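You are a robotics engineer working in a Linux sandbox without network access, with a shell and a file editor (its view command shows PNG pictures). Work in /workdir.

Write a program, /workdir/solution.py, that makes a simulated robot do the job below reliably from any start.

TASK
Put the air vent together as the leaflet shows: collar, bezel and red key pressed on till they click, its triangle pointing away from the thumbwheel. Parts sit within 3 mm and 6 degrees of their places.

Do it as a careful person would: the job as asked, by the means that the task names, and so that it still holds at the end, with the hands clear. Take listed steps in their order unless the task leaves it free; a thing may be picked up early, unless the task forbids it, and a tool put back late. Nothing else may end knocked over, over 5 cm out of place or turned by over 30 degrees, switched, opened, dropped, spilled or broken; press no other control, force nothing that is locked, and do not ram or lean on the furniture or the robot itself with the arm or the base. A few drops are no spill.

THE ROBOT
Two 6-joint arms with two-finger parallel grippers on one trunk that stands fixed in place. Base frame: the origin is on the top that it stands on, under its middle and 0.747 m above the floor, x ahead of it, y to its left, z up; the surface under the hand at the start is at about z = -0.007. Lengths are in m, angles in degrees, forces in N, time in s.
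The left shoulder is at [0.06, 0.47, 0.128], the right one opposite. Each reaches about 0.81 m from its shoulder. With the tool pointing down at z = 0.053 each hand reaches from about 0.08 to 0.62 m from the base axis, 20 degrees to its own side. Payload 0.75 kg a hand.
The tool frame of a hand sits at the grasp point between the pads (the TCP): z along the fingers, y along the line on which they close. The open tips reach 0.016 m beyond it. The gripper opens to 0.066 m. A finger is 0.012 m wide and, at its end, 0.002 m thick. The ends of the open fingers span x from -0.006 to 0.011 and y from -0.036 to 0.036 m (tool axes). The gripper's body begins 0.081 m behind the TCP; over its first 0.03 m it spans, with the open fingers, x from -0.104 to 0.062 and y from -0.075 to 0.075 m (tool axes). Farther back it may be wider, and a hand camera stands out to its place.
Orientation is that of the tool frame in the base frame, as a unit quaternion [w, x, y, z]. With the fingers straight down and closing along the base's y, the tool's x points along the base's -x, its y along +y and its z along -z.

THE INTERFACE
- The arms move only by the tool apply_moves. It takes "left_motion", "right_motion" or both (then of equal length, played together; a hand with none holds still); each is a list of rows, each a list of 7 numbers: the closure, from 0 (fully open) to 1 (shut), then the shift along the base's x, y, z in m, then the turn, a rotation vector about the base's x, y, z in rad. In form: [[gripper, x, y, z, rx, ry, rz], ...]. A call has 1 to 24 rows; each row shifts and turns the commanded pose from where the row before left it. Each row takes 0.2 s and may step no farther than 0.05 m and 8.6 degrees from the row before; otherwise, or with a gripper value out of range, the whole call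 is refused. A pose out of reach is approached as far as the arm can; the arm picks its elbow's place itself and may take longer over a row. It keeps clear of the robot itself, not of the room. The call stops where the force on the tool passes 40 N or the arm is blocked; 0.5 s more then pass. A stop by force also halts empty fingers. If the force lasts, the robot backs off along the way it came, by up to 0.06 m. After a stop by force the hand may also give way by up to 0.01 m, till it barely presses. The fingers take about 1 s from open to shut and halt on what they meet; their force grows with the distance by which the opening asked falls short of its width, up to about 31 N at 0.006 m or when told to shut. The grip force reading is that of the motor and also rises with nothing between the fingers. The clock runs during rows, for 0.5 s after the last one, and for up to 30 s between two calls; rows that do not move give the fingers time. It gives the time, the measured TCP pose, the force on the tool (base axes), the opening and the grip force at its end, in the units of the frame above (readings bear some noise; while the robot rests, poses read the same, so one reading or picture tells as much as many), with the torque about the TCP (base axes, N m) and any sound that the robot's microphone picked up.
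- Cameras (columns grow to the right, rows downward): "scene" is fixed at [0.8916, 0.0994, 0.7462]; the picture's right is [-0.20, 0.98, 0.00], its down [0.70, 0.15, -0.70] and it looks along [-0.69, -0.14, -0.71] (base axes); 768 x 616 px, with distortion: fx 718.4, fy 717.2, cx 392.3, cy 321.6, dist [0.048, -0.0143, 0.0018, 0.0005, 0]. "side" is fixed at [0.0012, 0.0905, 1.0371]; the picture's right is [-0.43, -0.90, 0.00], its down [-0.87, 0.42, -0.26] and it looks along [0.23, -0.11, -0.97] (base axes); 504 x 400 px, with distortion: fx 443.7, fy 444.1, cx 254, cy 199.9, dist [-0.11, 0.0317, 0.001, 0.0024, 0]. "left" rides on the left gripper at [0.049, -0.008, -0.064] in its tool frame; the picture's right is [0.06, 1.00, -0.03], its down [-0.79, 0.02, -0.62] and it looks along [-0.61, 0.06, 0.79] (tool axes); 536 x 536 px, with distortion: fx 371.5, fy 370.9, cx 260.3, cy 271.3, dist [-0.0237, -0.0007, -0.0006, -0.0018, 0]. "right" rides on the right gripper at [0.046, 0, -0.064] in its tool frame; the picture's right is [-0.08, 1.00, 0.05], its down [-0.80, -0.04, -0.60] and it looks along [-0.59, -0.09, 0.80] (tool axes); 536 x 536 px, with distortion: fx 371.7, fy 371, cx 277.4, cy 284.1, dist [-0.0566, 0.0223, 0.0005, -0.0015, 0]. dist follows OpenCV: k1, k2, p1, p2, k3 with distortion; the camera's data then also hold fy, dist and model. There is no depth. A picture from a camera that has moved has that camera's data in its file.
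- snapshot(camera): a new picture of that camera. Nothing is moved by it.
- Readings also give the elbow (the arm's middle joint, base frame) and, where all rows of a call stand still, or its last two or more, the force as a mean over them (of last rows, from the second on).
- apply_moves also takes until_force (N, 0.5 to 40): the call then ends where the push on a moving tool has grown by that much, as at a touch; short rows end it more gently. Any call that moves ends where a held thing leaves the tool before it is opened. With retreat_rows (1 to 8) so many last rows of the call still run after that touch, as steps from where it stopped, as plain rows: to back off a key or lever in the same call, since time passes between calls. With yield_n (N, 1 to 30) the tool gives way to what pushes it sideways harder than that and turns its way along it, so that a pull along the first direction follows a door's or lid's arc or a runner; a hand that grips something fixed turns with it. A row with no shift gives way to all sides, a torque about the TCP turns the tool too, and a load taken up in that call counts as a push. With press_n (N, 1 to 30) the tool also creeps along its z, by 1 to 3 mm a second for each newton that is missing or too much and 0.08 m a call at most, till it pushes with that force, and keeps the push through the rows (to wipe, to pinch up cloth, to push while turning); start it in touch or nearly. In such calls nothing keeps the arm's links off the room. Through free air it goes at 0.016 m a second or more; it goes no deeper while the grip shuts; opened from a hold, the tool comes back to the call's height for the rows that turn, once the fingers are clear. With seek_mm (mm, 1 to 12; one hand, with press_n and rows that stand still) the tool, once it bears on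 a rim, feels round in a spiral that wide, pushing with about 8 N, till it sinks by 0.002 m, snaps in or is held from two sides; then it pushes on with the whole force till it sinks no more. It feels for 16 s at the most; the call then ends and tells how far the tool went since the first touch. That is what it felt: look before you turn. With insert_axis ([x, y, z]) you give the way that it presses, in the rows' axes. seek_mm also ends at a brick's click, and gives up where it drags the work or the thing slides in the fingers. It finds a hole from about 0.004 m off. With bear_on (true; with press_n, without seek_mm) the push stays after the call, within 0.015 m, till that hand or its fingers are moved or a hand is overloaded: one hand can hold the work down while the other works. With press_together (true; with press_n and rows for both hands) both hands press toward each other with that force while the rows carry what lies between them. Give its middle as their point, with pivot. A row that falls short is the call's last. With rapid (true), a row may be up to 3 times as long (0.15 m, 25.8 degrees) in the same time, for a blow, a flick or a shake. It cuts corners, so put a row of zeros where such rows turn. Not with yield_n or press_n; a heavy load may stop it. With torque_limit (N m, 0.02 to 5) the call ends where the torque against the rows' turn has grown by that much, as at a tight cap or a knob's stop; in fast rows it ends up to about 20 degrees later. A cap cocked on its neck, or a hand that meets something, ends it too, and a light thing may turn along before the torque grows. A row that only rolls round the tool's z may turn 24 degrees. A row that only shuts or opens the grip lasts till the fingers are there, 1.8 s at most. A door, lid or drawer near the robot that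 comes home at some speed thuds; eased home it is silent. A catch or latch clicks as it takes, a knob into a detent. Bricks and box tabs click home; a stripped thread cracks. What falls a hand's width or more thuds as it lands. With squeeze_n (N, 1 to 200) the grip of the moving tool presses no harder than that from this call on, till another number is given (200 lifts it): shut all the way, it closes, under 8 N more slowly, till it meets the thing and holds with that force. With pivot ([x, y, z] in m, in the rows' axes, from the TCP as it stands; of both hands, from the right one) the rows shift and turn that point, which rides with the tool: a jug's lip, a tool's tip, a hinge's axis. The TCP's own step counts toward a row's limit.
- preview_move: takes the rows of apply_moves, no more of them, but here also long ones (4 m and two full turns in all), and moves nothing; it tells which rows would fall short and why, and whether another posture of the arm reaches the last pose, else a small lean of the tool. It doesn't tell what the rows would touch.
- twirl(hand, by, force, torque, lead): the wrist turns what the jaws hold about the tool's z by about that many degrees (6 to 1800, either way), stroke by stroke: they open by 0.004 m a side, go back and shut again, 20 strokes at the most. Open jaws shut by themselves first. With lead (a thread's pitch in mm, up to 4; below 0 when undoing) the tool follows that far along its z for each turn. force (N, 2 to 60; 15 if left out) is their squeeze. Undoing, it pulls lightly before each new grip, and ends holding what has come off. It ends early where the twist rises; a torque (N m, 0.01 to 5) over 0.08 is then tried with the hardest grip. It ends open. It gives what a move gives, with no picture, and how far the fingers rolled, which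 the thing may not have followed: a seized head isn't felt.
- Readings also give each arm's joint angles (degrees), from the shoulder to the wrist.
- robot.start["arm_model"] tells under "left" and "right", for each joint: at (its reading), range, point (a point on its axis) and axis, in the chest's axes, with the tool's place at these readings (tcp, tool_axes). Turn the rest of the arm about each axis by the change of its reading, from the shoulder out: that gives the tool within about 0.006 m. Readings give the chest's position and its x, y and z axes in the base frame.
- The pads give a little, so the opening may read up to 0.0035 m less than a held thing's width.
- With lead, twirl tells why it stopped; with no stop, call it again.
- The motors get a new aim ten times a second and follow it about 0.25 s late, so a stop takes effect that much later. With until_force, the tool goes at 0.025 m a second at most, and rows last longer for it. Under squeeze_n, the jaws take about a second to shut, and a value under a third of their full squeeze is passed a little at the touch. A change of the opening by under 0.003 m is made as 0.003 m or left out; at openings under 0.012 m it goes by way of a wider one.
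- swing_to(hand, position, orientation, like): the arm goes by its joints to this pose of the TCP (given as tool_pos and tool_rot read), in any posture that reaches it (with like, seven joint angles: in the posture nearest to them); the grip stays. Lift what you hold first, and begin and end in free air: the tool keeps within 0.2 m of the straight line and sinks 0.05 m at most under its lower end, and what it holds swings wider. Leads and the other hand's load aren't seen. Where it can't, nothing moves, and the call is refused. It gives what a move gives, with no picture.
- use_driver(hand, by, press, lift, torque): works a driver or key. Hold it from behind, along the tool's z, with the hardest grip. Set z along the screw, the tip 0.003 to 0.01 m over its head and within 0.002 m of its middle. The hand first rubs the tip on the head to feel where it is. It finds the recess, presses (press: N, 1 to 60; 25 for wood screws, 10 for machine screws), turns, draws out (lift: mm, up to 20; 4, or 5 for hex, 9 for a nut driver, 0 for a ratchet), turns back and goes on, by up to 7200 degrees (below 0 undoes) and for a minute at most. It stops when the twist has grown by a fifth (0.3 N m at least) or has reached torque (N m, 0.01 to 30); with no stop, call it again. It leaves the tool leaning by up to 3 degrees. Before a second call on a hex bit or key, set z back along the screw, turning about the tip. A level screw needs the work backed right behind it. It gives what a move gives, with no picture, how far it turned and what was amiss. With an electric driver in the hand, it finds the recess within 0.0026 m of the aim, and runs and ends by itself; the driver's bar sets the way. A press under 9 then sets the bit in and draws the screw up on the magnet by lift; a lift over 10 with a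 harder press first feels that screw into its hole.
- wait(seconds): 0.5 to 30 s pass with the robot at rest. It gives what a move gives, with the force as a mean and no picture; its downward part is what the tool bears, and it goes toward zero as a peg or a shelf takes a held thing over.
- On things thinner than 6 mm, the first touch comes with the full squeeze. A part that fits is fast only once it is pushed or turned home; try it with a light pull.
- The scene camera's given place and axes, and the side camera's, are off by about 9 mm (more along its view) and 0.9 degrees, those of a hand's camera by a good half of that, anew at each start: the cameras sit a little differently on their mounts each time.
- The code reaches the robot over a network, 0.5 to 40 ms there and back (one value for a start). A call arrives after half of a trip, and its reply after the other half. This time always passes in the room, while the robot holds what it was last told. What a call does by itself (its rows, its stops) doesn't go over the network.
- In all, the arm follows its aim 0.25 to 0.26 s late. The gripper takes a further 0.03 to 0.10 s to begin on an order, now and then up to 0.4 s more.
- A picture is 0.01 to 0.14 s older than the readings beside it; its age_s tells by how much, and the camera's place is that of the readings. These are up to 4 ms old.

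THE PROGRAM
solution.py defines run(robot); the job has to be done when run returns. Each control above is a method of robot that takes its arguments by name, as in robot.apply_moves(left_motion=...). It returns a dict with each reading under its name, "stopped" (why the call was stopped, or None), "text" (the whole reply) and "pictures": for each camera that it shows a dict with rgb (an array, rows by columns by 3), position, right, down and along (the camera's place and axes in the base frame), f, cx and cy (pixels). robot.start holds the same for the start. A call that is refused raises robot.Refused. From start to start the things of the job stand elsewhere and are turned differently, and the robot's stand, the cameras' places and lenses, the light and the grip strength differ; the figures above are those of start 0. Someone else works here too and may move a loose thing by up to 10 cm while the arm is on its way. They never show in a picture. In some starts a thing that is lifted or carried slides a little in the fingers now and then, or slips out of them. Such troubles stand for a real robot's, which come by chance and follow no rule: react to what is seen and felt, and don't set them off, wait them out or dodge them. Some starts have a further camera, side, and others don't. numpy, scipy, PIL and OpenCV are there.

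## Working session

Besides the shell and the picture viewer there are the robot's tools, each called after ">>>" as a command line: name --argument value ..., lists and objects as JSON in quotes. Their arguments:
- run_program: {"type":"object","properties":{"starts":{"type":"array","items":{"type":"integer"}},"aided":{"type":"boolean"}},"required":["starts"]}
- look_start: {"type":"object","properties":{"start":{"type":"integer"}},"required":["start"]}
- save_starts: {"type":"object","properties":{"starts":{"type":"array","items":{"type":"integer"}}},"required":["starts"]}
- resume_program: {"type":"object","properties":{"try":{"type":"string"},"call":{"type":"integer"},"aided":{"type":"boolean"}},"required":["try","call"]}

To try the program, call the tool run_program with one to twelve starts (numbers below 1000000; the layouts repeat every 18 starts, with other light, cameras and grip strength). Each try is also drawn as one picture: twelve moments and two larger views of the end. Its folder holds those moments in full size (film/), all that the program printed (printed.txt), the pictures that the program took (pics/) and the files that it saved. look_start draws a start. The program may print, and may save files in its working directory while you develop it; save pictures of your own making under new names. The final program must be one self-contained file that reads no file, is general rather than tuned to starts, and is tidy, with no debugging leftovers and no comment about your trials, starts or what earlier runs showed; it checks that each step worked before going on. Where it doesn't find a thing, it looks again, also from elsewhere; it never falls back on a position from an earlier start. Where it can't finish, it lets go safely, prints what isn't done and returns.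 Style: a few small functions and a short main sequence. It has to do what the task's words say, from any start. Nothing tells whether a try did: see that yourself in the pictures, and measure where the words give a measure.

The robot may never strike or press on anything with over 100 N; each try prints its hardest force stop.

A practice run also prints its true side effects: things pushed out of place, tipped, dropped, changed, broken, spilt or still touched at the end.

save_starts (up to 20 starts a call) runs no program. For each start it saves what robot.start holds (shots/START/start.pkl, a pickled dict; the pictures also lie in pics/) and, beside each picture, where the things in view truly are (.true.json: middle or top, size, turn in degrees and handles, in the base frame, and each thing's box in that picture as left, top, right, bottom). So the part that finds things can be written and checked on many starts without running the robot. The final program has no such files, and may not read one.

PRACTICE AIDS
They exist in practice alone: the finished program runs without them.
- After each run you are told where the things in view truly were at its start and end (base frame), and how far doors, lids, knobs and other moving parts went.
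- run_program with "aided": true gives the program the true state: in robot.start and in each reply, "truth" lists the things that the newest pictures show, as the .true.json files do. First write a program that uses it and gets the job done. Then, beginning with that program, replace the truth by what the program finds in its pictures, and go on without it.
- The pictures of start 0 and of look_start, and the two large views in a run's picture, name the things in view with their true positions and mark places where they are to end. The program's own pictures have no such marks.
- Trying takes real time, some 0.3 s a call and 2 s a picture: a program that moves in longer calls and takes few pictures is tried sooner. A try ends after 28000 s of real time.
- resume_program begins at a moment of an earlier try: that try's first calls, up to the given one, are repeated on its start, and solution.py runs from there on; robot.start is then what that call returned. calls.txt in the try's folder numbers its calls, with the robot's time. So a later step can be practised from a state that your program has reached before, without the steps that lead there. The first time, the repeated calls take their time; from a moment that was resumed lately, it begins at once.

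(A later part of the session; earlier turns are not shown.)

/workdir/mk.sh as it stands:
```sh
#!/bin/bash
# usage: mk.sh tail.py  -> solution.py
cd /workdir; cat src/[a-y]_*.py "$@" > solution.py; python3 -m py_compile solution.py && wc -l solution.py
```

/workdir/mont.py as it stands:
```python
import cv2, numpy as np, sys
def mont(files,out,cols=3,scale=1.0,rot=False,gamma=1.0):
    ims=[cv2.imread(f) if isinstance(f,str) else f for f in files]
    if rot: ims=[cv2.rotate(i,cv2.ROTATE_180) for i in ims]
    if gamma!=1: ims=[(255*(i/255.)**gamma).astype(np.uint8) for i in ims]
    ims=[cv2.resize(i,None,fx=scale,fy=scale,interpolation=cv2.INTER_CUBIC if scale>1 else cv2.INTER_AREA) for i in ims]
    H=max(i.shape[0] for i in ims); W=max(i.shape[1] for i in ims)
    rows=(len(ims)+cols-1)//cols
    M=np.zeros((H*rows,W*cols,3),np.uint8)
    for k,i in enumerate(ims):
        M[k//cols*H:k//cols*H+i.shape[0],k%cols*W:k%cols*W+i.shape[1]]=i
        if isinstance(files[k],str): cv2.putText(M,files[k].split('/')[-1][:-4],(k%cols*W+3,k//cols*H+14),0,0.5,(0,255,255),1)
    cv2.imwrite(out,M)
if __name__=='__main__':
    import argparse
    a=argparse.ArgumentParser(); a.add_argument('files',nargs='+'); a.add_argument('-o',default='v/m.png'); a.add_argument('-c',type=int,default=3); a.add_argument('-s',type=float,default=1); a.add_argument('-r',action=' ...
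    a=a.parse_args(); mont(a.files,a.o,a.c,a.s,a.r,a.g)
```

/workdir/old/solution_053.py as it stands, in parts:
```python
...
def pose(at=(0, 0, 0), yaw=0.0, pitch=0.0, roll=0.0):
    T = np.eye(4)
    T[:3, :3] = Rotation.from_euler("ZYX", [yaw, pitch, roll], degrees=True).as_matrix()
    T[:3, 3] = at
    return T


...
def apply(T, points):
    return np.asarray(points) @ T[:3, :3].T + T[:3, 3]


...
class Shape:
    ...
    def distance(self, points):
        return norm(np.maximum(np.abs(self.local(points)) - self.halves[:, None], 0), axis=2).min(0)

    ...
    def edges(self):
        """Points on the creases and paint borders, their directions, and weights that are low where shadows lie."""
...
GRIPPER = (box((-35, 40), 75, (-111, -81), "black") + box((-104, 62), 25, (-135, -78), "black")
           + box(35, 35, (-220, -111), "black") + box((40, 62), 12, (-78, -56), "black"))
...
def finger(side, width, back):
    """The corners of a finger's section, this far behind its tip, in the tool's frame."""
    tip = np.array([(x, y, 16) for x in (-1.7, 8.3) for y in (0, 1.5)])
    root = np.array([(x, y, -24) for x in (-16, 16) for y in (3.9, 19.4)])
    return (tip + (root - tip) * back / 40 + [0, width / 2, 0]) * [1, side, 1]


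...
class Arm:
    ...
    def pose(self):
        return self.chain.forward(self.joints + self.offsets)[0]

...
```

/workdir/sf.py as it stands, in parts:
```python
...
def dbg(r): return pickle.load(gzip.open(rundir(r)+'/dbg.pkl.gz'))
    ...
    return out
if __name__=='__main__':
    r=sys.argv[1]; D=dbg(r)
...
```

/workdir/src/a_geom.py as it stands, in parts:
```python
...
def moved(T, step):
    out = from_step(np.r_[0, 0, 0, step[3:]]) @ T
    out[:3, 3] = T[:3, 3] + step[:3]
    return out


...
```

View /workdir/v/a.png

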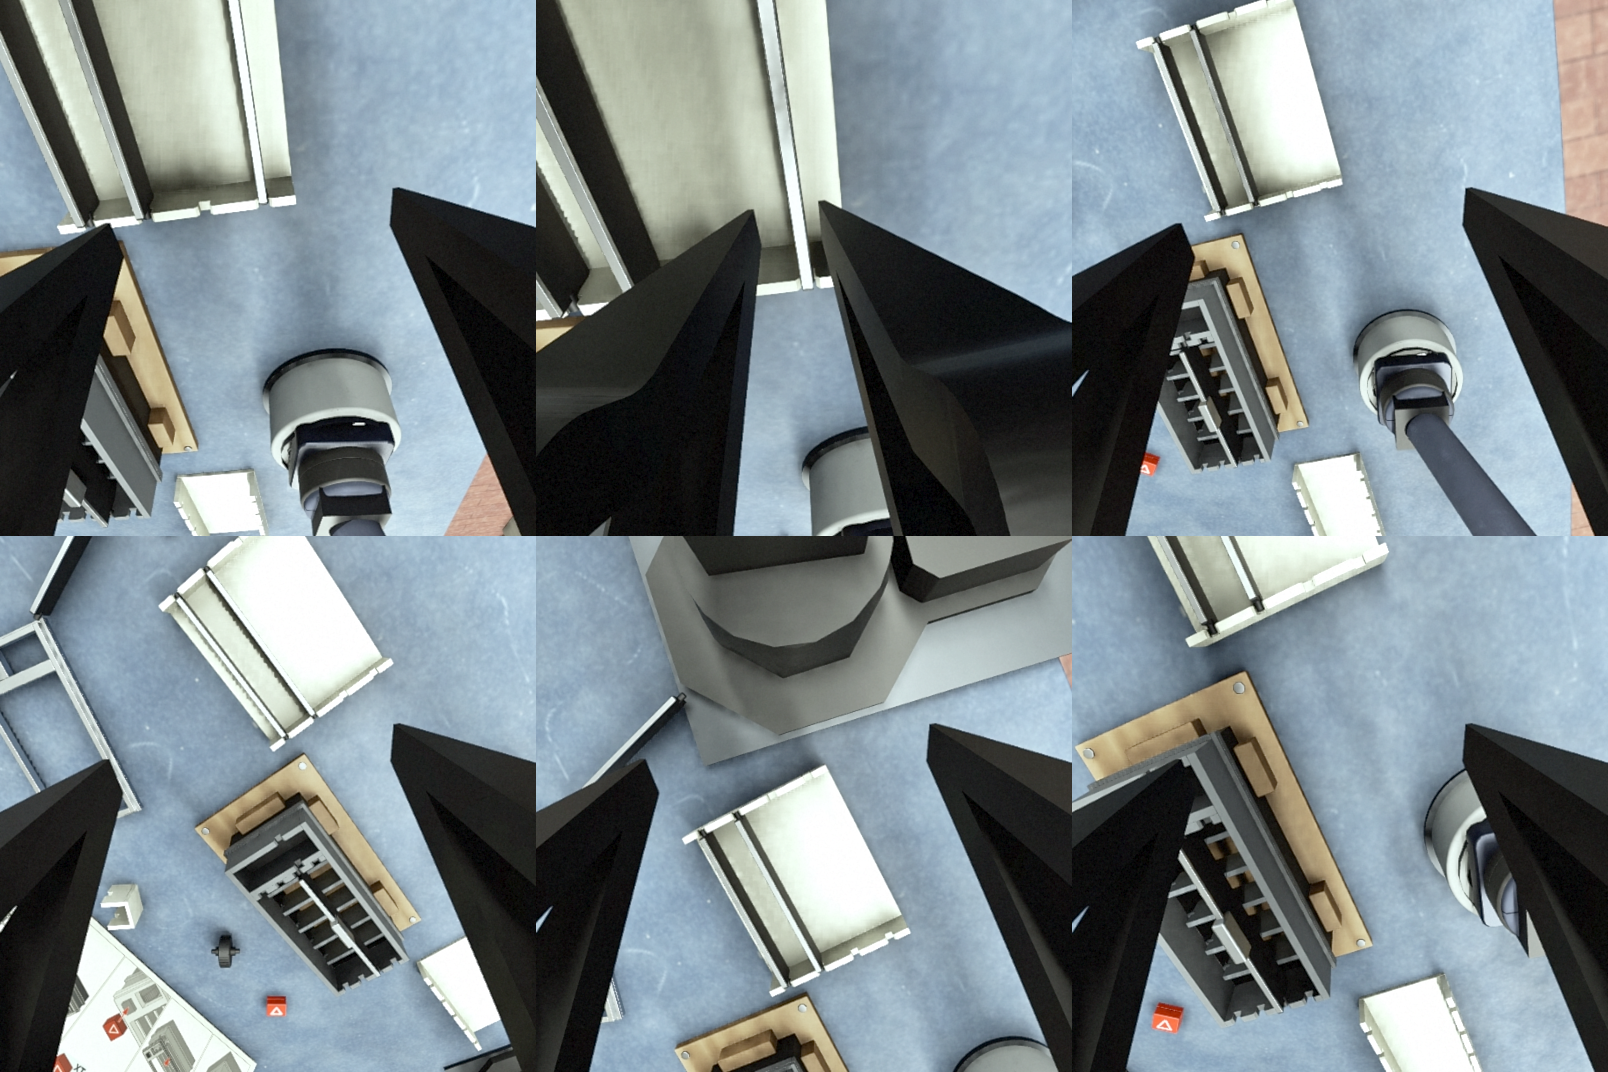

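```bash
cd /workdir && cat > solution.py <<'E'
def run(robot):
    print(robot.start["text"])
    for c in ("scene","right","side"): robot.snapshot(camera=c)
E
```

```text
(no output)
```

>>> resume_program --try "054_start441" --call 461

```text
start 441: the program ran to its end; ended at 554 s after 3 calls; force stops 0; side effects: av slat0 is still touched; picture: runs/055_start441/film.png
truly, at the start (base frame, m): short vane middle [0.076, 0.285, 0.017], turned -171.0 degrees; short vane middle [0.081, 0.253, 0.017], turned -171.0 degrees; short vane middle [0.085, 0.222, 0.017], turned -171.0 degrees; short vane middle [0.09, 0.19, 0.017], turned -171.0 degrees; short vane middle [0.095, 0.158, 0.017], turned -171.0 degrees; long slat middle [0.078, -0.262, 0.017], turned 100.0 degrees; tabbed slat middle [0.107, -0.257, 0.02], turned 100.0 degrees; long slat middle [0.167, -0.246, 0.017], turned 100.0 degrees; long slat middle [0.137, -0.251, 0.017], turned 100.0 degrees; thumbwheel middle [0.324, 0.013, 0.012], turned 154.0 degrees; vent collar middle [0.232, 0.225, 0.013], turned -78.0 degrees; vent bezel middle [0.346, -0.27, 0.005], turned -97.0 degrees; hazard key middle [0.318, 0.129, 0.002], turned 151.0 degrees; vent housing middle [0.195, -0.024, 0.022], turned -82.0 degrees; wheel stand middle [0.391, -0.09, 0.011], turned -113.0 degrees; leaflet middle [0.521, 0.025, 0.128], turned -82.0 degrees
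truly, at the end (base frame, m): short vane middle [0.201, -0.059, 0.033], turned -172.0 degrees; short vane middle [0.197, -0.033, 0.033], turned 8.0 degrees; short vane middle [0.193, -0.007, 0.033], turned 9.0 degrees; short vane middle [0.189, 0.018, 0.033], turned 9.0 degrees; short vane middle [0.185, 0.044, 0.033], turned 8.0 degrees; long slat middle [0.077, -0.262, 0.036], turned 100.0 degrees; tabbed slat middle [0.184, -0.01, 0.067], turned 98.0 degrees; long slat middle [0.167, -0.246, 0.017], turned 100.0 degrees; long slat middle [0.137, -0.251, 0.017], turned 100.0 degrees; thumbwheel middle [0.324, 0.013, 0.012], turned 154.0 degrees; vent collar middle [0.195, -0.024, 0.053], turned -82.0 degrees; vent bezel middle [0.346, -0.27, 0.005], turned -97.0 degrees; hazard key middle [0.318, 0.129, 0.002], turned 151.0 degrees; slat stand middle [0.122, -0.253, 0.009], turned -80.0 degrees; vent housing middle [0.195, -0.024, 0.022], turned -82.0 degrees; detailing brush middle [0.453, 0.428, 0.007], turned -58.0 degrees
time_s: 554.0
left_tool_pos: [0.2578, 0.3705, 0.2796]
left_tool_rot: [-0.133, 0.241, 0.961, 0.015]
left_force: [3.4, -1.2, -2.0]
left_wrist_torque: [-0.06, -0.21, 0.03]
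left_gripper_width: 0.0654
left_grip_force: 0.2
left_joint angles: [25.5, -15.5, 0.0, 98.1, 1.5, 112.9, -2.3]
left_elbow: [0.039, 0.48, 0.4329]
right_tool_pos: [0.0674, -0.2265, 0.0575]
right_tool_rot: [-0.003, 0.763, -0.646, -0.016]
right_force: [0.7, 0.7, -8.3]
right_wrist_torque: [0.29, -0.1, 0.04]
right_gripper_width: 0.0027
right_grip_force: 31.7
right_joint angles: [87.3, -11.8, 0.0, 137.9, 1.5, 52.7, -13.2]
right_elbow: [0.0601, -0.4729, 0.4341]
right joints allow a turn about the tool's z of: [180.0, -160.0]
chest position: [-0.0, -0.0, 0.1281]
chest axes: [[1.0, 0.0, 0.0], [0.0, 1.0, 0.0], [0.0, 0.0, 1.0]]
```

>>> resume_program --try "054_start441" --call 462

```text
start 441: the program ran to its end; ended at 559 s after 3 calls; force stops 0; side effects: av slat0 is still touched; picture: runs/056_start441/film.png
truly, at the start (base frame, m): short vane middle [0.076, 0.285, 0.017], turned -171.0 degrees; short vane middle [0.081, 0.253, 0.017], turned -171.0 degrees; short vane middle [0.085, 0.222, 0.017], turned -171.0 degrees; short vane middle [0.09, 0.19, 0.017], turned -171.0 degrees; short vane middle [0.095, 0.158, 0.017], turned -171.0 degrees; long slat middle [0.078, -0.262, 0.017], turned 100.0 degrees; tabbed slat middle [0.107, -0.257, 0.02], turned 100.0 degrees; long slat middle [0.167, -0.246, 0.017], turned 100.0 degrees; long slat middle [0.137, -0.251, 0.017], turned 100.0 degrees; thumbwheel middle [0.324, 0.013, 0.012], turned 154.0 degrees; vent collar middle [0.232, 0.225, 0.013], turned -78.0 degrees; vent bezel middle [0.346, -0.27, 0.005], turned -97.0 degrees; hazard key middle [0.318, 0.129, 0.002], turned 151.0 degrees; vent housing middle [0.195, -0.024, 0.022], turned -82.0 degrees; wheel stand middle [0.391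, -0.09, 0.011], turned -113.0 degrees; leaflet middle [0.521, 0.025, 0.128], turned -82.0 degrees
truly, at the end (base frame, m): short vane middle [0.197, -0.033, 0.033], turned 8.0 degrees; short vane middle [0.193, -0.007, 0.033], turned 9.0 degrees; short vane middle [0.189, 0.018, 0.033], turned 9.0 degrees; short vane middle [0.185, 0.044, 0.033], turned 8.0 degrees; long slat middle [0.162, -0.012, 0.11], turned 98.0 degrees; tabbed slat middle [0.184, -0.01, 0.067], turned 98.0 degrees; long slat middle [0.167, -0.246, 0.017], turned 100.0 degrees; long slat middle [0.137, -0.251, 0.017], turned 100.0 degrees; thumbwheel middle [0.324, 0.013, 0.012], turned 154.0 degrees; vent collar middle [0.195, -0.024, 0.053], turned -82.0 degrees; vent bezel middle [0.346, -0.27, 0.005], turned -97.0 degrees; hazard key middle [0.318, 0.129, 0.002], turned 151.0 degrees; vent housing middle [0.195, -0.024, 0.022], turned -82.0 degrees; vane stand middle [0.086, 0.221, 0.009], turned 9.0 degrees; wheel stand middle [0.391, -0.09, 0.011], turned -113.0 degrees; slat stand middle [0.122, -0.253, 0.009], turned -80.0 degrees
time_s: 558.4
left_tool_pos: [0.2578, 0.3705, 0.2796]
left_tool_rot: [-0.133, 0.241, 0.961, 0.015]
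left_force: [3.4, -1.1, -2.0]
left_wrist_torque: [-0.06, -0.21, 0.03]
left_gripper_width: 0.0654
left_grip_force: 0.2
left_joint angles: [25.5, -15.5, 0.0, 98.1, 1.5, 112.9, -2.3]
left_elbow: [0.039, 0.48, 0.4329]
right_tool_pos: [0.1539, 0.0245, 0.1302]
right_tool_rot: [0.03, 0.752, -0.657, 0.038]
right_force: [1.4, 1.9, 4.7]
right_wrist_torque: [-0.3, 0.14, 0.0]
right_gripper_width: 0.0027
right_grip_force: 31.7
right_joint angles: [80.0, 35.3, 0.0, 56.5, -2.0, 93.5, -17.7]
right_elbow: [0.0981, -0.2509, 0.3381]
right joints allow a turn about the tool's z of: [190.0, -150.0]
chest position: [-0.0, -0.0, 0.1281]
chest axes: [[1.0, 0.0, 0.0], [0.0, 1.0, 0.0], [0.0, 0.0, 1.0]]
```

>>> resume_program --try "054_start441" --call 463

```text
start 441: the program ran to its end; ended at 562 s after 3 calls; force stops 1, the hardest at 49 N; side effects: av slat0 is still touched; picture: runs/057_start441/film.png
truly, at the start (base frame, m): short vane middle [0.076, 0.285, 0.017], turned -171.0 degrees; short vane middle [0.081, 0.253, 0.017], turned -171.0 degrees; short vane middle [0.085, 0.222, 0.017], turned -171.0 degrees; short vane middle [0.09, 0.19, 0.017], turned -171.0 degrees; short vane middle [0.095, 0.158, 0.017], turned -171.0 degrees; long slat middle [0.078, -0.262, 0.017], turned 100.0 degrees; tabbed slat middle [0.107, -0.257, 0.02], turned 100.0 degrees; long slat middle [0.167, -0.246, 0.017], turned 100.0 degrees; long slat middle [0.137, -0.251, 0.017], turned 100.0 degrees; thumbwheel middle [0.324, 0.013, 0.012], turned 154.0 degrees; vent collar middle [0.232, 0.225, 0.013], turned -78.0 degrees; vent bezel middle [0.346, -0.27, 0.005], turned -97.0 degrees; hazard key middle [0.318, 0.129, 0.002], turned 151.0 degrees; vent housing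 middle [0.195, -0.024, 0.022], turned -82.0 degrees; wheel stand middle [0.391, -0.09, 0.011], turned -113.0 degrees; leaflet middle [0.521, 0.025, 0.128], turned -82.0 degrees
truly, at the end (base frame, m): short vane middle [0.197, -0.033, 0.033], turned 8.0 degrees; short vane middle [0.193, -0.007, 0.033], turned 9.0 degrees; short vane middle [0.189, 0.018, 0.033], turned 9.0 degrees; short vane middle [0.185, 0.044, 0.033], turned 8.0 degrees; long slat middle [0.16, -0.019, 0.108], turned 108.0 degrees; tabbed slat middle [0.184, -0.01, 0.067], turned 98.0 degrees; long slat middle [0.167, -0.246, 0.017], turned 100.0 degrees; long slat middle [0.137, -0.251, 0.017], turned 100.0 degrees; thumbwheel middle [0.324, 0.013, 0.012], turned 154.0 degrees; vent collar middle [0.195, -0.024, 0.053], turned -82.0 degrees; vent bezel middle [0.346, -0.27, 0.005], turned -97.0 degrees; hazard key middle [0.318, 0.129, 0.002], turned 151.0 degrees; vent housing middle [0.195, -0.024, 0.022], turned -82.0 degrees; vane stand middle [0.086, 0.221, 0.009], turned 9.0 degrees; wheel stand middle [0.391, -0.09, 0.011], turned -113.0 degrees; slat stand middle [0.122, -0.253, 0.009], turned -80.0 degrees
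time_s: 561.7
left_tool_pos: [0.139, 0.1712, 0.2327]
left_tool_rot: [0.181, 0.425, 0.887, 0.002]
left_force: [1.5, 6.3, -4.4]
left_wrist_torque: [-0.38, -0.09, -0.13]
left_gripper_width: 0.0654
left_grip_force: 0.2
left_joint angles: [86.9, -16.9, 0.0, 109.4, -18.7, 78.0, 38.0]
left_elbow: [0.058, 0.5, 0.4319]
right_tool_pos: [0.1468, 0.0168, 0.125]
right_tool_rot: [0.052, 0.803, -0.591, 0.048]
right_force: [1.9, 7.3, 1.6]
right_wrist_torque: [-0.33, -0.04, 0.13]
right_gripper_width: 0.0027
right_grip_force: 31.7
right_joint angles: [80.8, 35.3, 0.0, 57.6, -2.3, 94.9, -26.6]
right_elbow: [0.0951, -0.2509, 0.3381]
left joints allow a turn about the tool's z of: [210.0, -130.0]
chest position: [-0.0, -0.0, 0.1281]
chest axes: [[1.0, 0.0, 0.0], [0.0, 1.0, 0.0], [0.0, 0.0, 1.0]]
stops so far: 1, the hardest at 49 N
stopped in row 14 (right hand): the force on the tool passed its limit at 49 N (the readings are from after the stop) (hand on the other arm); the commanded pose is now the measured one
```

```bash
cd /workdir && ./mk.sh && cmp solution.py old/solution_053.py; ls runs/057_start441/pics runs/057_start441/film; python3 mont.py runs/056_start441/pics/*[1-9]_scene.png runs/057_start441/pics/*[1-9]_scene.png -o v/a.png -c 2 -g 0.7 >/dev/null 2>&1; ls runs/056_start441/pics
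```

```text
1437 solution.py
runs/057_start441/film:
00_553s.png
01_553s.png
02_553s.png
03_562s.png
04_562s.png
05_562s.png
06_562s.png
07_562s.png
08_562s.png
09_562s.png
10_562s.png
11_562s.png

runs/057_start441/pics:
505_scene.json
505_scene.png
506_right.json
506_right.png
507_side.json
507_side.png
504_scene.json
504_scene.png
505_right.json
505_right.png
506_side.json
506_side.png
```

View /workdir/runs/057_start441/film.png

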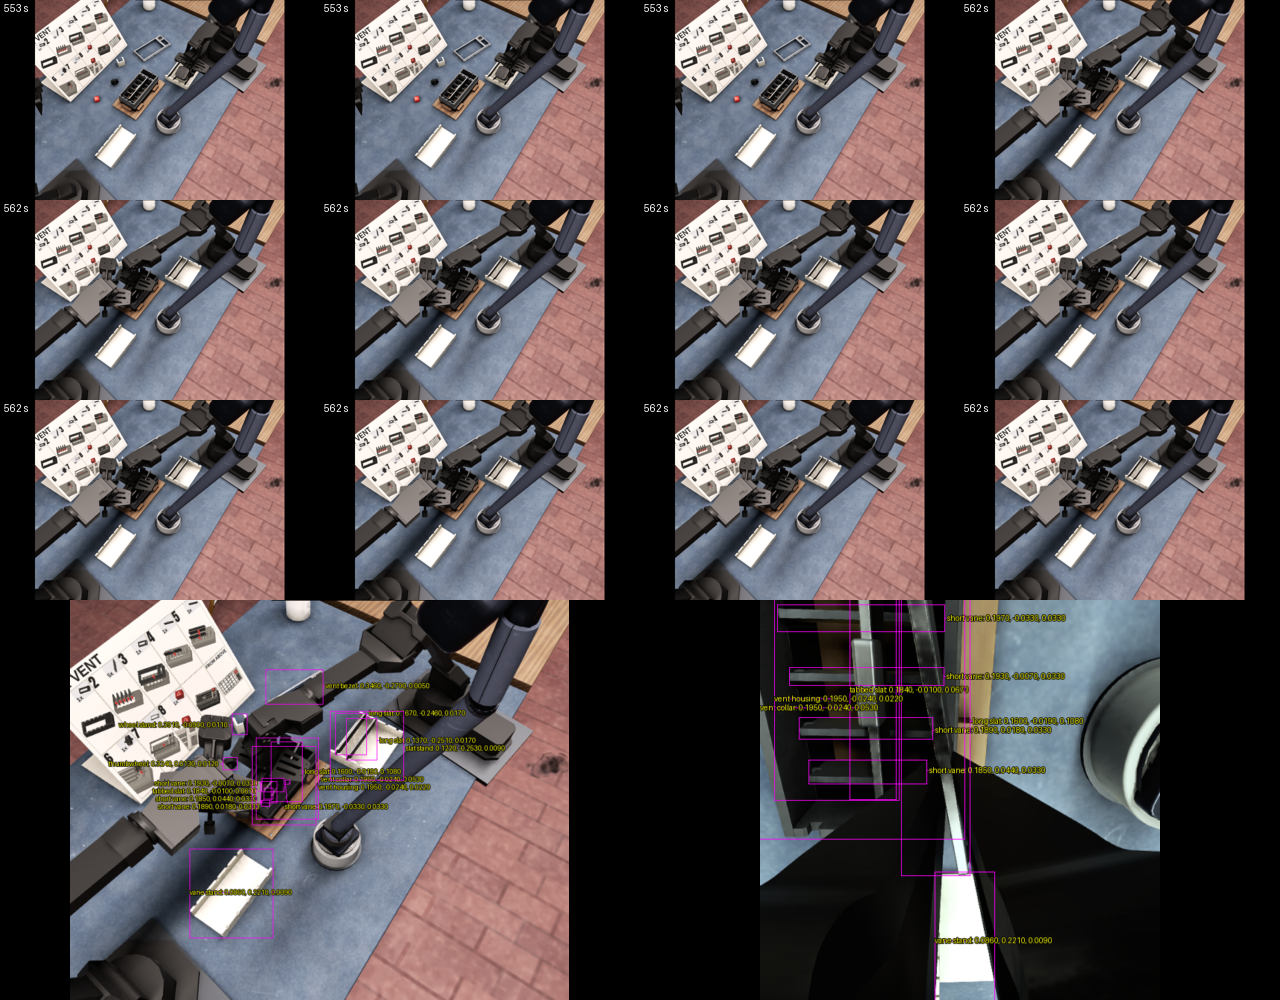

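```bash
cd /workdir && cat > solution.py <<'E'
def run(robot):
    print("\n".join(l for l in robot.start["text"].split("\n") if not any(w in l for w in ("chest","torque","elbow","allow","grip_force"))))
E
```

```text
(no output)
```

>>> resume_program --try "054_start441" --call 472

```text
start 441: the program ran to its end; ended at 571 s after 0 calls; force stops 2, the hardest at 49 N; side effects: av slat0 is still touched; picture: runs/058_start441/film.png
truly, at the start (base frame, m): short vane middle [0.076, 0.285, 0.017], turned -171.0 degrees; short vane middle [0.081, 0.253, 0.017], turned -171.0 degrees; short vane middle [0.085, 0.222, 0.017], turned -171.0 degrees; short vane middle [0.09, 0.19, 0.017], turned -171.0 degrees; short vane middle [0.095, 0.158, 0.017], turned -171.0 degrees; long slat middle [0.078, -0.262, 0.017], turned 100.0 degrees; tabbed slat middle [0.107, -0.257, 0.02], turned 100.0 degrees; long slat middle [0.167, -0.246, 0.017], turned 100.0 degrees; long slat middle [0.137, -0.251, 0.017], turned 100.0 degrees; thumbwheel middle [0.324, 0.013, 0.012], turned 154.0 degrees; vent collar middle [0.232, 0.225, 0.013], turned -78.0 degrees; vent bezel middle [0.346, -0.27, 0.005], turned -97.0 degrees; hazard key middle [0.318, 0.129, 0.002], turned 151.0 degrees; vent housing middle [0.195, -0.024, 0.022], turned -82.0 degrees; wheel stand middle [0.391, -0.09, 0.011], turned -113.0 degrees; leaflet middle [0.521, 0.025, 0.128], turned -82.0 degrees
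truly, at the end (base frame, m): short vane middle [0.201, -0.059, 0.033], turned -172.0 degrees; short vane middle [0.197, -0.033, 0.033], turned 8.0 degrees; short vane middle [0.193, -0.007, 0.033], turned 9.0 degrees; short vane middle [0.189, 0.018, 0.033], turned 9.0 degrees; short vane middle [0.185, 0.044, 0.033], turned 8.0 degrees; long slat middle [0.14, -0.015, 0.118], turned 122.0 degrees; tabbed slat middle [0.184, -0.01, 0.067], turned 98.0 degrees; long slat middle [0.167, -0.246, 0.017], turned 100.0 degrees; long slat middle [0.137, -0.251, 0.017], turned 100.0 degrees; thumbwheel middle [0.324, 0.013, 0.012], turned 154.0 degrees; vent collar middle [0.195, -0.024, 0.053], turned -82.0 degrees; vent bezel middle [0.346, -0.27, 0.005], turned -97.0 degrees; hazard key middle [0.318, 0.129, 0.002], turned 151.0 degrees; vent housing middle [0.195, -0.024, 0.022], turned -82.0 degrees; vane stand middle [0.086, 0.221, 0.009], turned 9.0 degrees; slat stand middle [0.122, -0.253, 0.009], turned -80.0 degrees
time_s: 570.6
left_tool_pos: [0.1188, 0.1601, 0.2376]
left_tool_rot: [0.198, 0.462, 0.864, -0.017]
left_force: [0.8, 2.0, 0.7]
left_gripper_width: 0.0654
left_joint angles: [91.4, -17.3, 0.0, 109.3, -20.0, 76.3, 37.9]
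right_tool_pos: [0.12, 0.0181, 0.1353]
right_tool_rot: [0.053, 0.868, -0.493, 0.04]
right_force: [2.1, 6.0, 2.2]
right_gripper_width: 0.0027
right_joint angles: [83.7, 34.2, 0.0, 57.5, -1.8, 95.7, -37.2]
stops so far: 2, the hardest at 49 N
stopped in row 5 (right hand): the force on the tool passed its limit at 47 N (the readings are from after the stop) (hand on the other arm); the commanded pose is now the measured one
```

>>> resume_program --try "054_start441" --call 474

```text
start 441: the program ran to its end; ended at 573 s after 0 calls; force stops 1, the hardest at 47 N; side effects: av slat0 is still touched; picture: runs/059_start441/film.png
truly, at the start (base frame, m): short vane middle [0.076, 0.285, 0.017], turned -171.0 degrees; short vane middle [0.081, 0.253, 0.017], turned -171.0 degrees; short vane middle [0.085, 0.222, 0.017], turned -171.0 degrees; short vane middle [0.09, 0.19, 0.017], turned -171.0 degrees; short vane middle [0.095, 0.158, 0.017], turned -171.0 degrees; long slat middle [0.078, -0.262, 0.017], turned 100.0 degrees; tabbed slat middle [0.107, -0.257, 0.02], turned 100.0 degrees; long slat middle [0.167, -0.246, 0.017], turned 100.0 degrees; long slat middle [0.137, -0.251, 0.017], turned 100.0 degrees; thumbwheel middle [0.324, 0.013, 0.012], turned 154.0 degrees; vent collar middle [0.232, 0.225, 0.013], turned -78.0 degrees; vent bezel middle [0.346, -0.27, 0.005], turned -97.0 degrees; hazard key middle [0.318, 0.129, 0.002], turned 151.0 degrees; vent housing middle [0.195, -0.024, 0.022], turned -82.0 degrees; wheel stand middle [0.391, -0.09, 0.011], turned -113.0 degrees; leaflet middle [0.521, 0.025, 0.128], turned -82.0 degrees
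truly, at the end (base frame, m): short vane middle [0.201, -0.059, 0.033], turned -172.0 degrees; short vane middle [0.197, -0.033, 0.033], turned 8.0 degrees; short vane middle [0.193, -0.007, 0.033], turned 9.0 degrees; short vane middle [0.189, 0.018, 0.033], turned 9.0 degrees; short vane middle [0.185, 0.044, 0.033], turned 8.0 degrees; long slat middle [0.092, -0.008, 0.127], turned 157.0 degrees; tabbed slat middle [0.184, -0.01, 0.067], turned 98.0 degrees; long slat middle [0.167, -0.246, 0.017], turned 100.0 degrees; long slat middle [0.137, -0.251, 0.017], turned 100.0 degrees; thumbwheel middle [0.324, 0.013, 0.012], turned 154.0 degrees; vent collar middle [0.195, -0.024, 0.053], turned -82.0 degrees; vent bezel middle [0.346, -0.27, 0.005], turned -97.0 degrees; hazard key middle [0.318, 0.129, 0.002], turned 151.0 degrees; vent housing middle [0.195, -0.024, 0.022], turned -82.0 degrees; vane stand middle [0.086, 0.221, 0.009], turned 9.0 degrees; slat stand middle [0.122, -0.253, 0.009], turned -80.0 degrees
time_s: 572.7
left_tool_pos: [0.1188, 0.1601, 0.2376]
left_tool_rot: [0.198, 0.462, 0.864, -0.017]
left_force: [0.8, 1.1, -0.2]
left_gripper_width: 0.0654
left_joint angles: [91.4, -17.3, 0.0, 109.3, -20.0, 76.3, 37.9]
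right_tool_pos: [0.0596, 0.0119, 0.1454]
right_tool_rot: [0.085, 0.973, -0.21, 0.035]
right_force: [1.3, -3.2, -6.1]
right_gripper_width: 0.0027
right_joint angles: [90.8, 34.3, 0.0, 55.8, -1.8, 100.4, -65.0]
stops so far: 2, the hardest at 49 N
```

>>> resume_program --try "054_start441" --call 487

```text
start 441: the program ran to its end; ended at 583 s after 0 calls; force stops 1, the hardest at 47 N; side effects: av slat0 is still touched; picture: runs/060_start441/film.png
truly, at the start (base frame, m): short vane middle [0.076, 0.285, 0.017], turned -171.0 degrees; short vane middle [0.081, 0.253, 0.017], turned -171.0 degrees; short vane middle [0.085, 0.222, 0.017], turned -171.0 degrees; short vane middle [0.09, 0.19, 0.017], turned -171.0 degrees; short vane middle [0.095, 0.158, 0.017], turned -171.0 degrees; long slat middle [0.078, -0.262, 0.017], turned 100.0 degrees; tabbed slat middle [0.107, -0.257, 0.02], turned 100.0 degrees; long slat middle [0.167, -0.246, 0.017], turned 100.0 degrees; long slat middle [0.137, -0.251, 0.017], turned 100.0 degrees; thumbwheel middle [0.324, 0.013, 0.012], turned 154.0 degrees; vent collar middle [0.232, 0.225, 0.013], turned -78.0 degrees; vent bezel middle [0.346, -0.27, 0.005], turned -97.0 degrees; hazard key middle [0.318, 0.129, 0.002], turned 151.0 degrees; vent housing middle [0.195, -0.024, 0.022], turned -82.0 degrees; wheel stand middle [0.391, -0.09, 0.011], turned -113.0 degrees; leaflet middle [0.521, 0.025, 0.128], turned -82.0 degrees
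truly, at the end (base frame, m): short vane middle [0.201, -0.059, 0.033], turned -172.0 degrees; short vane middle [0.197, -0.033, 0.033], turned 8.0 degrees; short vane middle [0.193, -0.007, 0.033], turned 9.0 degrees; short vane middle [0.189, 0.018, 0.033], turned 9.0 degrees; short vane middle [0.185, 0.044, 0.033], turned 8.0 degrees; long slat middle [0.077, -0.008, 0.15], turned 169.0 degrees; tabbed slat middle [0.184, -0.01, 0.067], turned 98.0 degrees; long slat middle [0.167, -0.246, 0.017], turned 100.0 degrees; long slat middle [0.137, -0.251, 0.017], turned 100.0 degrees; thumbwheel middle [0.324, 0.013, 0.012], turned 154.0 degrees; vent collar middle [0.195, -0.024, 0.053], turned -82.0 degrees; vent bezel middle [0.346, -0.27, 0.005], turned -97.0 degrees; hazard key middle [0.318, 0.129, 0.002], turned 151.0 degrees; vent housing middle [0.195, -0.024, 0.022], turned -82.0 degrees; vane stand middle [0.086, 0.221, 0.009], turned 9.0 degrees; slat stand middle [0.122, -0.253, 0.009], turned -80.0 degrees
time_s: 583.1
left_tool_pos: [0.1187, 0.1589, 0.2548]
left_tool_rot: [0.199, 0.46, 0.865, -0.02]
left_force: [1.9, 7.4, -6.0]
left_gripper_width: 0.0654
left_joint angles: [91.4, -17.3, 0.0, 106.1, -19.8, 79.0, 37.1]
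right_tool_pos: [0.0426, 0.0058, 0.1691]
right_tool_rot: [0.1, 0.989, -0.105, 0.032]
right_force: [1.6, -4.3, -6.3]
right_gripper_width: 0.0027
right_joint angles: [92.8, 34.3, 0.0, 51.4, -1.9, 106.2, -75.4]
right hand out of reach, approached as far as the arm can: row 1 (row 1: the arm would meet the robot's body; short by 0.008 m and 1.0 degrees)
stops so far: 2, the hardest at 49 N
```

```bash
cd /workdir && ./mk.sh; ls runs/*/dbg.pkl.gz | wc -l; ls runs/*/dbg.pkl.gz | tail -70 | cut -d/ -f2 | tr '\n' ' '; nproc
```

```text
1437 solution.py
103
019_start319 019_start320 020_start321 020_start322 020_start323 020_start324 020_start325 020_start326 021_start321 021_start325 022_start325 022_start327 022_start328 022_start329 022_start330 022_start331 024_start329 024_start341 024_start346 024_start347 024_start359 024_start377 025_start325 025_start329 025_start330 025_start332 025_start333 025_start341 027_start334 027_start342 027_start344 027_start345 027_start395 030_start395 031_start335 031_start336 031_start337 031_start338 031_start339 031_start340 031_start343 032_start348 032_start349 032_start350 032_start351 032_start352 032_start353 035_start399 035_start417 036_start417 037_start330 038_start333 039_start324 040_start330 040_start331 040_start333 040_start357 040_start375 040_start417 041_start375 043_start375 044_start417 045_start324 048_start422 048_start424 048_start426 049_start422 050_start422 051_start422 052_start422 2
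```

```bash
cd /workdir && cmp solution.py old/solution_053.py && cat ex/sync.py && cat > t_hh.py <<'E'
from sf import *
def P(o,s):
    T=pose(1000*np.array(o[s+'_tool_pos'])); T[:3,:3]=Rotation.from_quat(np.roll(o[s+'_tool_rot'],-1)).as_matrix(); return T
def pts(w): return np.vstack([GRIPPER.edges()[0][::3]]+[finger(s,w,b) for s in (-1,1) for b in (0,20,40)])
def hh(o):
    L,R=P(o,'left'),P(o,'right')
    return min(GRIPPER.distance(apply(inv(R)@L,pts(1000*o['left_gripper_width']))).min(),GRIPPER.distance(apply(inv(L)@R,pts(1000*o['right_gripper_width']))).min())
if __name__=='__main__':
  print('hit1',hh(dict(left_tool_pos=[0.139,0.1712,0.2327],left_tool_rot=[0.181,0.425,0.887,0.002],left_gripper_width=.0654,right_tool_pos=[0.1468,0.0168,0.125],right_tool_rot=[0.052,0.803,-0.591,0.048],right_gripper_width=.0027)))
  print('hit2',hh(dict(left_tool_pos=[0.1188,0.1601,0.2376],left_tool_rot=[0.198,0.462,0.864,-0.017],left_gripper_width=.0654,right_tool_pos=[0.12,0.0181,0.1353],right_tool_rot=[0.053,0.868,-0.493,0.04],right_gripper_width=.0027)))
  for f in sorted(glob.glob('runs/*/dbg.pkl.gz')):
    r=f.split('/')[1]
    if not (sys.argv[1]<=r[:3]<=sys.argv[2]): continue
    D=dbg(r); d=[(hh(m[3]),m[0]) for m in D['moves'] if norm(np.array(m[3]['left_tool_pos'])-m[3]['right_tool_pos'])<.3]
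    M={m[0]:m[3] for m in D['moves']}
    a=[x for x in d if max(M[x[1]][s+'_gripper_width'] for s in ('left','right'))>.05]; b=[x for x in d if x not in a]
    print(r,int(r[9:])%18,'watching %.0f@%d'%min(a,default=(999,0)),'pressing %.0f@%d'%min(b,default=(999,0)),[(m[0],m[3]['stopped'][:110]) for m in D['moves'] if m[3]['stopped']],flush=True)
E
python3 t_hh.py 019 052
```

```text
np.set_printoptions(precision=1,suppress=True,linewidth=200)
def swing(arm):
    T=arm.chain.forward(arm.aim)[0]; before=arm.pose
    r=arm.robot.swing_to(hand=arm.side,position=list(T[:3,3]/1000),orientation=list(np.roll(Rotation.from_matrix(T[:3,:3]).as_quat(),1)))
    arm.take_in(r); print('swing',arm.side,gap(before,arm.pose)*[1,1,1,57,57,57],r['time_s'],r['text'][:120].replace('\n',' '))
def tour(bench,arm,name):
    E=[]
    for k in range(2):
      for T in [perch(arm,26,220),perch(arm,40,420,120,0),perch(arm,10,330,150,0),perch(arm,50,380,100,0)@pose(yaw=80)]:
        bench.travel(arm,T); E.append(gap(T,arm.pose)*[1,1,1,57,57,57])
    print(name,arm.side,np.mean(E,0),np.std(E,0))
    bench.park(arm)
def run(robot):
    bench=Bench(robot); bench.things=[Thing('housing',1,pose((700,0,0)))]
    for arm in bench.arms: bench.park(arm)
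    for arm in bench.arms:
        tour(bench,arm,'start')
        swing(arm); tour(bench,arm,'swung')
        bench.travel(arm,perch(arm,40,420,120,0))
        for k in range(15):
            arm.glide(perch(arm,40,420,100,0)); arm.glide(perch(arm,40,420,120,0))
        tour(bench,arm,'nudged')
        swing(arm); tour(bench,arm,'swung')
hit1 1.5083389
hit2 0.0
019_start315 9 watching 14@465 pressing 89@744 []
019_start316 10 watching 9@592 pressing 90@956 []
019_start317 11 watching 31@376 pressing 100@763 []
019_start318 12 watching 34@414 pressing 70@831 []
019_start319 13 watching 50@334 pressing 95@352 []
019_start320 14 watching 53@337 pressing 93@365 []
020_start321 15 watching 22@534 pressing 88@489 []
020_start322 16 watching 43@729 pressing 87@417 []
020_start323 17 watching 24@711 pressing 88@589 [(1042, 'stopped in row 1 (right hand): the force on the tool passed its limit at 40 N (the readings are from after the'), (1119, 'stopped in row 22 (right hand): the force on the tool passed its limit at 51 N (the readings are from after th')]
020_start324 0 watching 17@435 pressing 101@1009 []
020_start325 1 watching 49@406 pressing 97@372 []
020_start326 2 watching 57@274 pressing 999@0 []
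021_start321 15 watching 999@0 pressing 999@0 []
021_start325 1 watching 999@0 pressing 999@0 []
022_start325 1 watching 60@788 pressing 999@0 []
022_start327 3 watching 28@343 pressing 98@372 [(650, 'stopped in row 1 (right hand): the held thing left the tool; the commanded pose is now the measured one')]
022_start328 4 watching 60@307 pressing 89@356 []
022_start329 5 watching 999@0 pressing 999@0 []
022_start330 6 watching 35@1272 pressing 87@469 []
022_start331 7 watching 32@423 pressing 86@438 []
024_start329 5 watching 999@0 pressing 999@0 []
024_start341 17 watching 999@0 pressing 999@0 []
024_start346 4 watching 999@0 pressing 999@0 []
024_start347 5 watching 999@0 pressing 999@0 []
024_start359 17 watching 999@0 pressing 999@0 []
024_start377 17 watching 999@0 pressing 999@0 []
025_start325 1 watching 59@449 pressing 97@775 []
025_start329 5 watching 51@388 pressing 90@749 []
025_start330 6 watching 36@886 pressing 87@371 []
025_start332 8 watching 45@793 pressing 96@404 []
025_start333 9 watching 33@509 pressing 88@834 []
025_start341 17 watching 31@567 pressing 90@965 []
027_start334 10 watching 35@556 pressing 90@715 []
027_start342 0 watching 47@345 pressing 100@722 []
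027_start344 2 watching 46@494 pressing 93@417 []
027_start345 3 watching 58@732 pressing 99@790 []
027_start395 17 watching 41@574 pressing 87@480 []
030_start395 17 watching 126@773 pressing 999@0 []
031_start335 11 watching 17@390 pressing 100@811 []
031_start336 12 watching 45@424 pressing 73@388 []
031_start337 13 watching 47@405 pressing 94@872 []
031_start338 14 watching 41@343 pressing 92@720 []
031_start339 15 watching 1@487 pressing 88@365 []
031_start340 16 watching 42@405 pressing 87@371 []
031_start343 1 watching 50@426 pressing 96@393 []
032_start348 6 watching 69@470 pressing 87@568 []
032_start349 7 watching 36@353 pressing 87@367 []
032_start350 8 watching 25@530 pressing 95@495 []
032_start351 9 watching 29@552 pressing 89@467 []
032_start352 10 watching 45@420 pressing 89@369 []
032_start353 11 watching 13@351 pressing 101@364 []
035_start399 3 watching 35@347 pressing 99@362 []
035_start417 3 watching 19@367 pressing 99@820 []
036_start417 3 watching 49@1090 pressing 999@0 []
037_start330 6 watching 43@1269 pressing 999@0 []
038_start333 9 watching 59@1165 pressing 999@0 []
039_start324 0 watching 7@498 pressing 999@0 []
040_start330 6 watching 43@933 pressing 86@870 []
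040_start331 7 watching 33@363 pressing 87@748 []
040_start333 9 watching 32@513 pressing 88@389 []
040_start357 15 watching 4@604 pressing 88@452 []
040_start375 15 watching 3@532 pressing 88@385 []
040_start417 3 watching 17@380 pressing 99@405 []
041_start375 15 watching 70@1129 pressing 999@0 [(1255, 'stopped in row 6 (right hand): the held thing left the tool; the commanded pose is now the measured one')]
043_start375 15 watching 45@1627 pressing 999@0 []
044_start417 3 watching 47@1556 pressing 999@0 []
045_start324 0 watching 31@1238 pressing 999@0 []
048_start422 8 watching 33@427 pressing 95@400 []
048_start424 10 watching 16@482 pressing 88@752 []
048_start426 12 watching 34@413 pressing 72@380 []
049_start422 8 watching 48@611 pressing 999@0 []
050_start422 8 watching 49@611 pressing 999@0 [(627, 'stopped in row 1 (right hand): the held thing left the tool; the commanded pose is now the measured one')]
051_start422 8 watching 49@608 pressing 999@0 []
052_start422 8 watching 48@611 pressing 999@0 []
```

```bash
cd /workdir && cat > t_hp.py <<'E'
from t_hh import *
def dist(L,R,wl,wr):
    if norm(L[:3,3]-R[:3,3])>330: return 999
    return min(GRIPPER.distance(apply(inv(R)@L,pts(wl))).min(),GRIPPER.distance(apply(inv(L)@R,pts(wr))).min())
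for f in sorted(glob.glob('runs/*/dbg.pkl.gz')):
    r=f.split('/')[1]
    if not (sys.argv[1]<=r[:3]<=sys.argv[2]): continue
    D=dbg(r); out={}
    for a,m in zip(D['moves'],D['moves'][1:]):
        s='left' if 'left_motion' in m[2] else 'right'; o='right' if s=='left' else 'left'
        T,O=P(a[3],s),P(a[3],o); w,wo=(1000*m[3][x+'_gripper_width'] for x in (s,o)); d=[]; d0=dist(T,O,w,wo)
        for row in m[2][s+'_motion']:
            for _ in range(2): T=moved(T,np.array(row[1:])*[500,500,500,.5,.5,.5]); d.append(dist(T,O,w,wo))
        k='glide' if len(d)<10 else 'out' if d[-1]>d0 else 'in'
        out[k]=min(out.get(k,(999,)),(min(d),m[0],d0,d[-1]))
    if out.get('in',(999,))[0]<999: print(r,int(r[9:])%18,*['%s %.0f@%d(%.0f>%.0f)'%(k,*v) for k,v in sorted(out.items()) if v[1:]],flush=True)
E
python3 t_hp.py 031 048
```

```text
031_start335 11 glide 17@390(21>17) in 8@355(999>29) out 17@394(17>999)
031_start336 12 glide 46@437(56>46) in 31@424(999>42) out 24@375(50>999)
031_start337 13 glide 46@384(53>46) in 30@371(999>52) out 31@409(47>999)
031_start338 14 glide 41@343(41>41) in 31@309(999>52) out 21@347(41>999)
031_start339 15 glide 0@491(1>0) in 0@457(999>0) out 0@487(17>23)
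031_start340 16 glide 43@409(42>45) in 27@405(999>36) out 35@359(57>999)
031_start343 1 glide 50@432(60>50) in 29@422(999>49) out 58@787(98>999)
032_start348 6 glide 68@471(69>68) in 54@461(999>79) out 64@254(87>999)
032_start349 7 glide 35@353(36>35) in 30@321(999>48) out 28@357(36>999)
032_start350 8 glide 26@534(25>28) in 14@530(999>21) out 30@1047(49>999)
032_start351 9 glide 29@557(29>29) in 6@552(999>30) out 6@567(30>999)
032_start352 10 glide 45@420(46>45) in 27@407(999>41) out 26@421(45>999)
032_start353 11 glide 14@349(21>14) in 11@321(999>37) out 13@355(13>999)
035_start399 3 glide 35@345(41>35) in 24@315(999>49) out 32@351(35>999)
035_start417 3 glide 18@367(20>18) in 14@335(999>35) out 16@371(19>999)
036_start417 3 glide 45@779(54>45) in 35@694(999>48) out 54@798(60>999)
037_start330 6 glide 43@1272(43>44) in 44@1327(999>44) out 40@1287(52>999)
038_start333 9 glide 57@1384(65>57) in 55@1151(999>66) out 53@1184(73>999)
039_start324 0 glide 6@496(8>6) in 6@492(999>6) out 11@776(35>999)
040_start330 6 glide 42@933(45>42) in 46@773(999>46) out 43@641(60>999)
040_start331 7 glide 33@363(34>33) in 25@524(999>49) out 25@367(33>999)
040_start333 9 glide 28@495(38>28) in 7@485(999>34) out 22@557(48>999)
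040_start357 15 glide 2@604(5>2) in 4@548(999>6) out 16@580(21>999)
040_start375 15 glide 5@567(7>5) in 2@481(999>5) out 18@376(48>999)
040_start417 3 glide 17@380(17>17) in 14@345(999>35) out 14@384(17>999)
041_start375 15 glide 65@1123(78>65) in 89@1028(999>90) out 70@1140(72>999)
043_start375 15 glide 43@1626(48>43) in 53@1479(999>53) out 46@1571(46>999)
044_start417 3 glide 50@1554(53>50) in 38@1544(999>53) out 53@1087(59>999)
045_start324 0 glide 31@1239(31>31) in 28@674(999>45) out 11@985(34>999)
048_start422 8 glide 31@432(36>31) in 17@427(999>27) out 21@376(56>999)
048_start424 10 glide 18@487(19>18) in 18@535(52>18) out 26@516(45>999)
048_start426 12 glide 33@417(34>33) in 20@413(999>30) out 20@1399(38>99)
```

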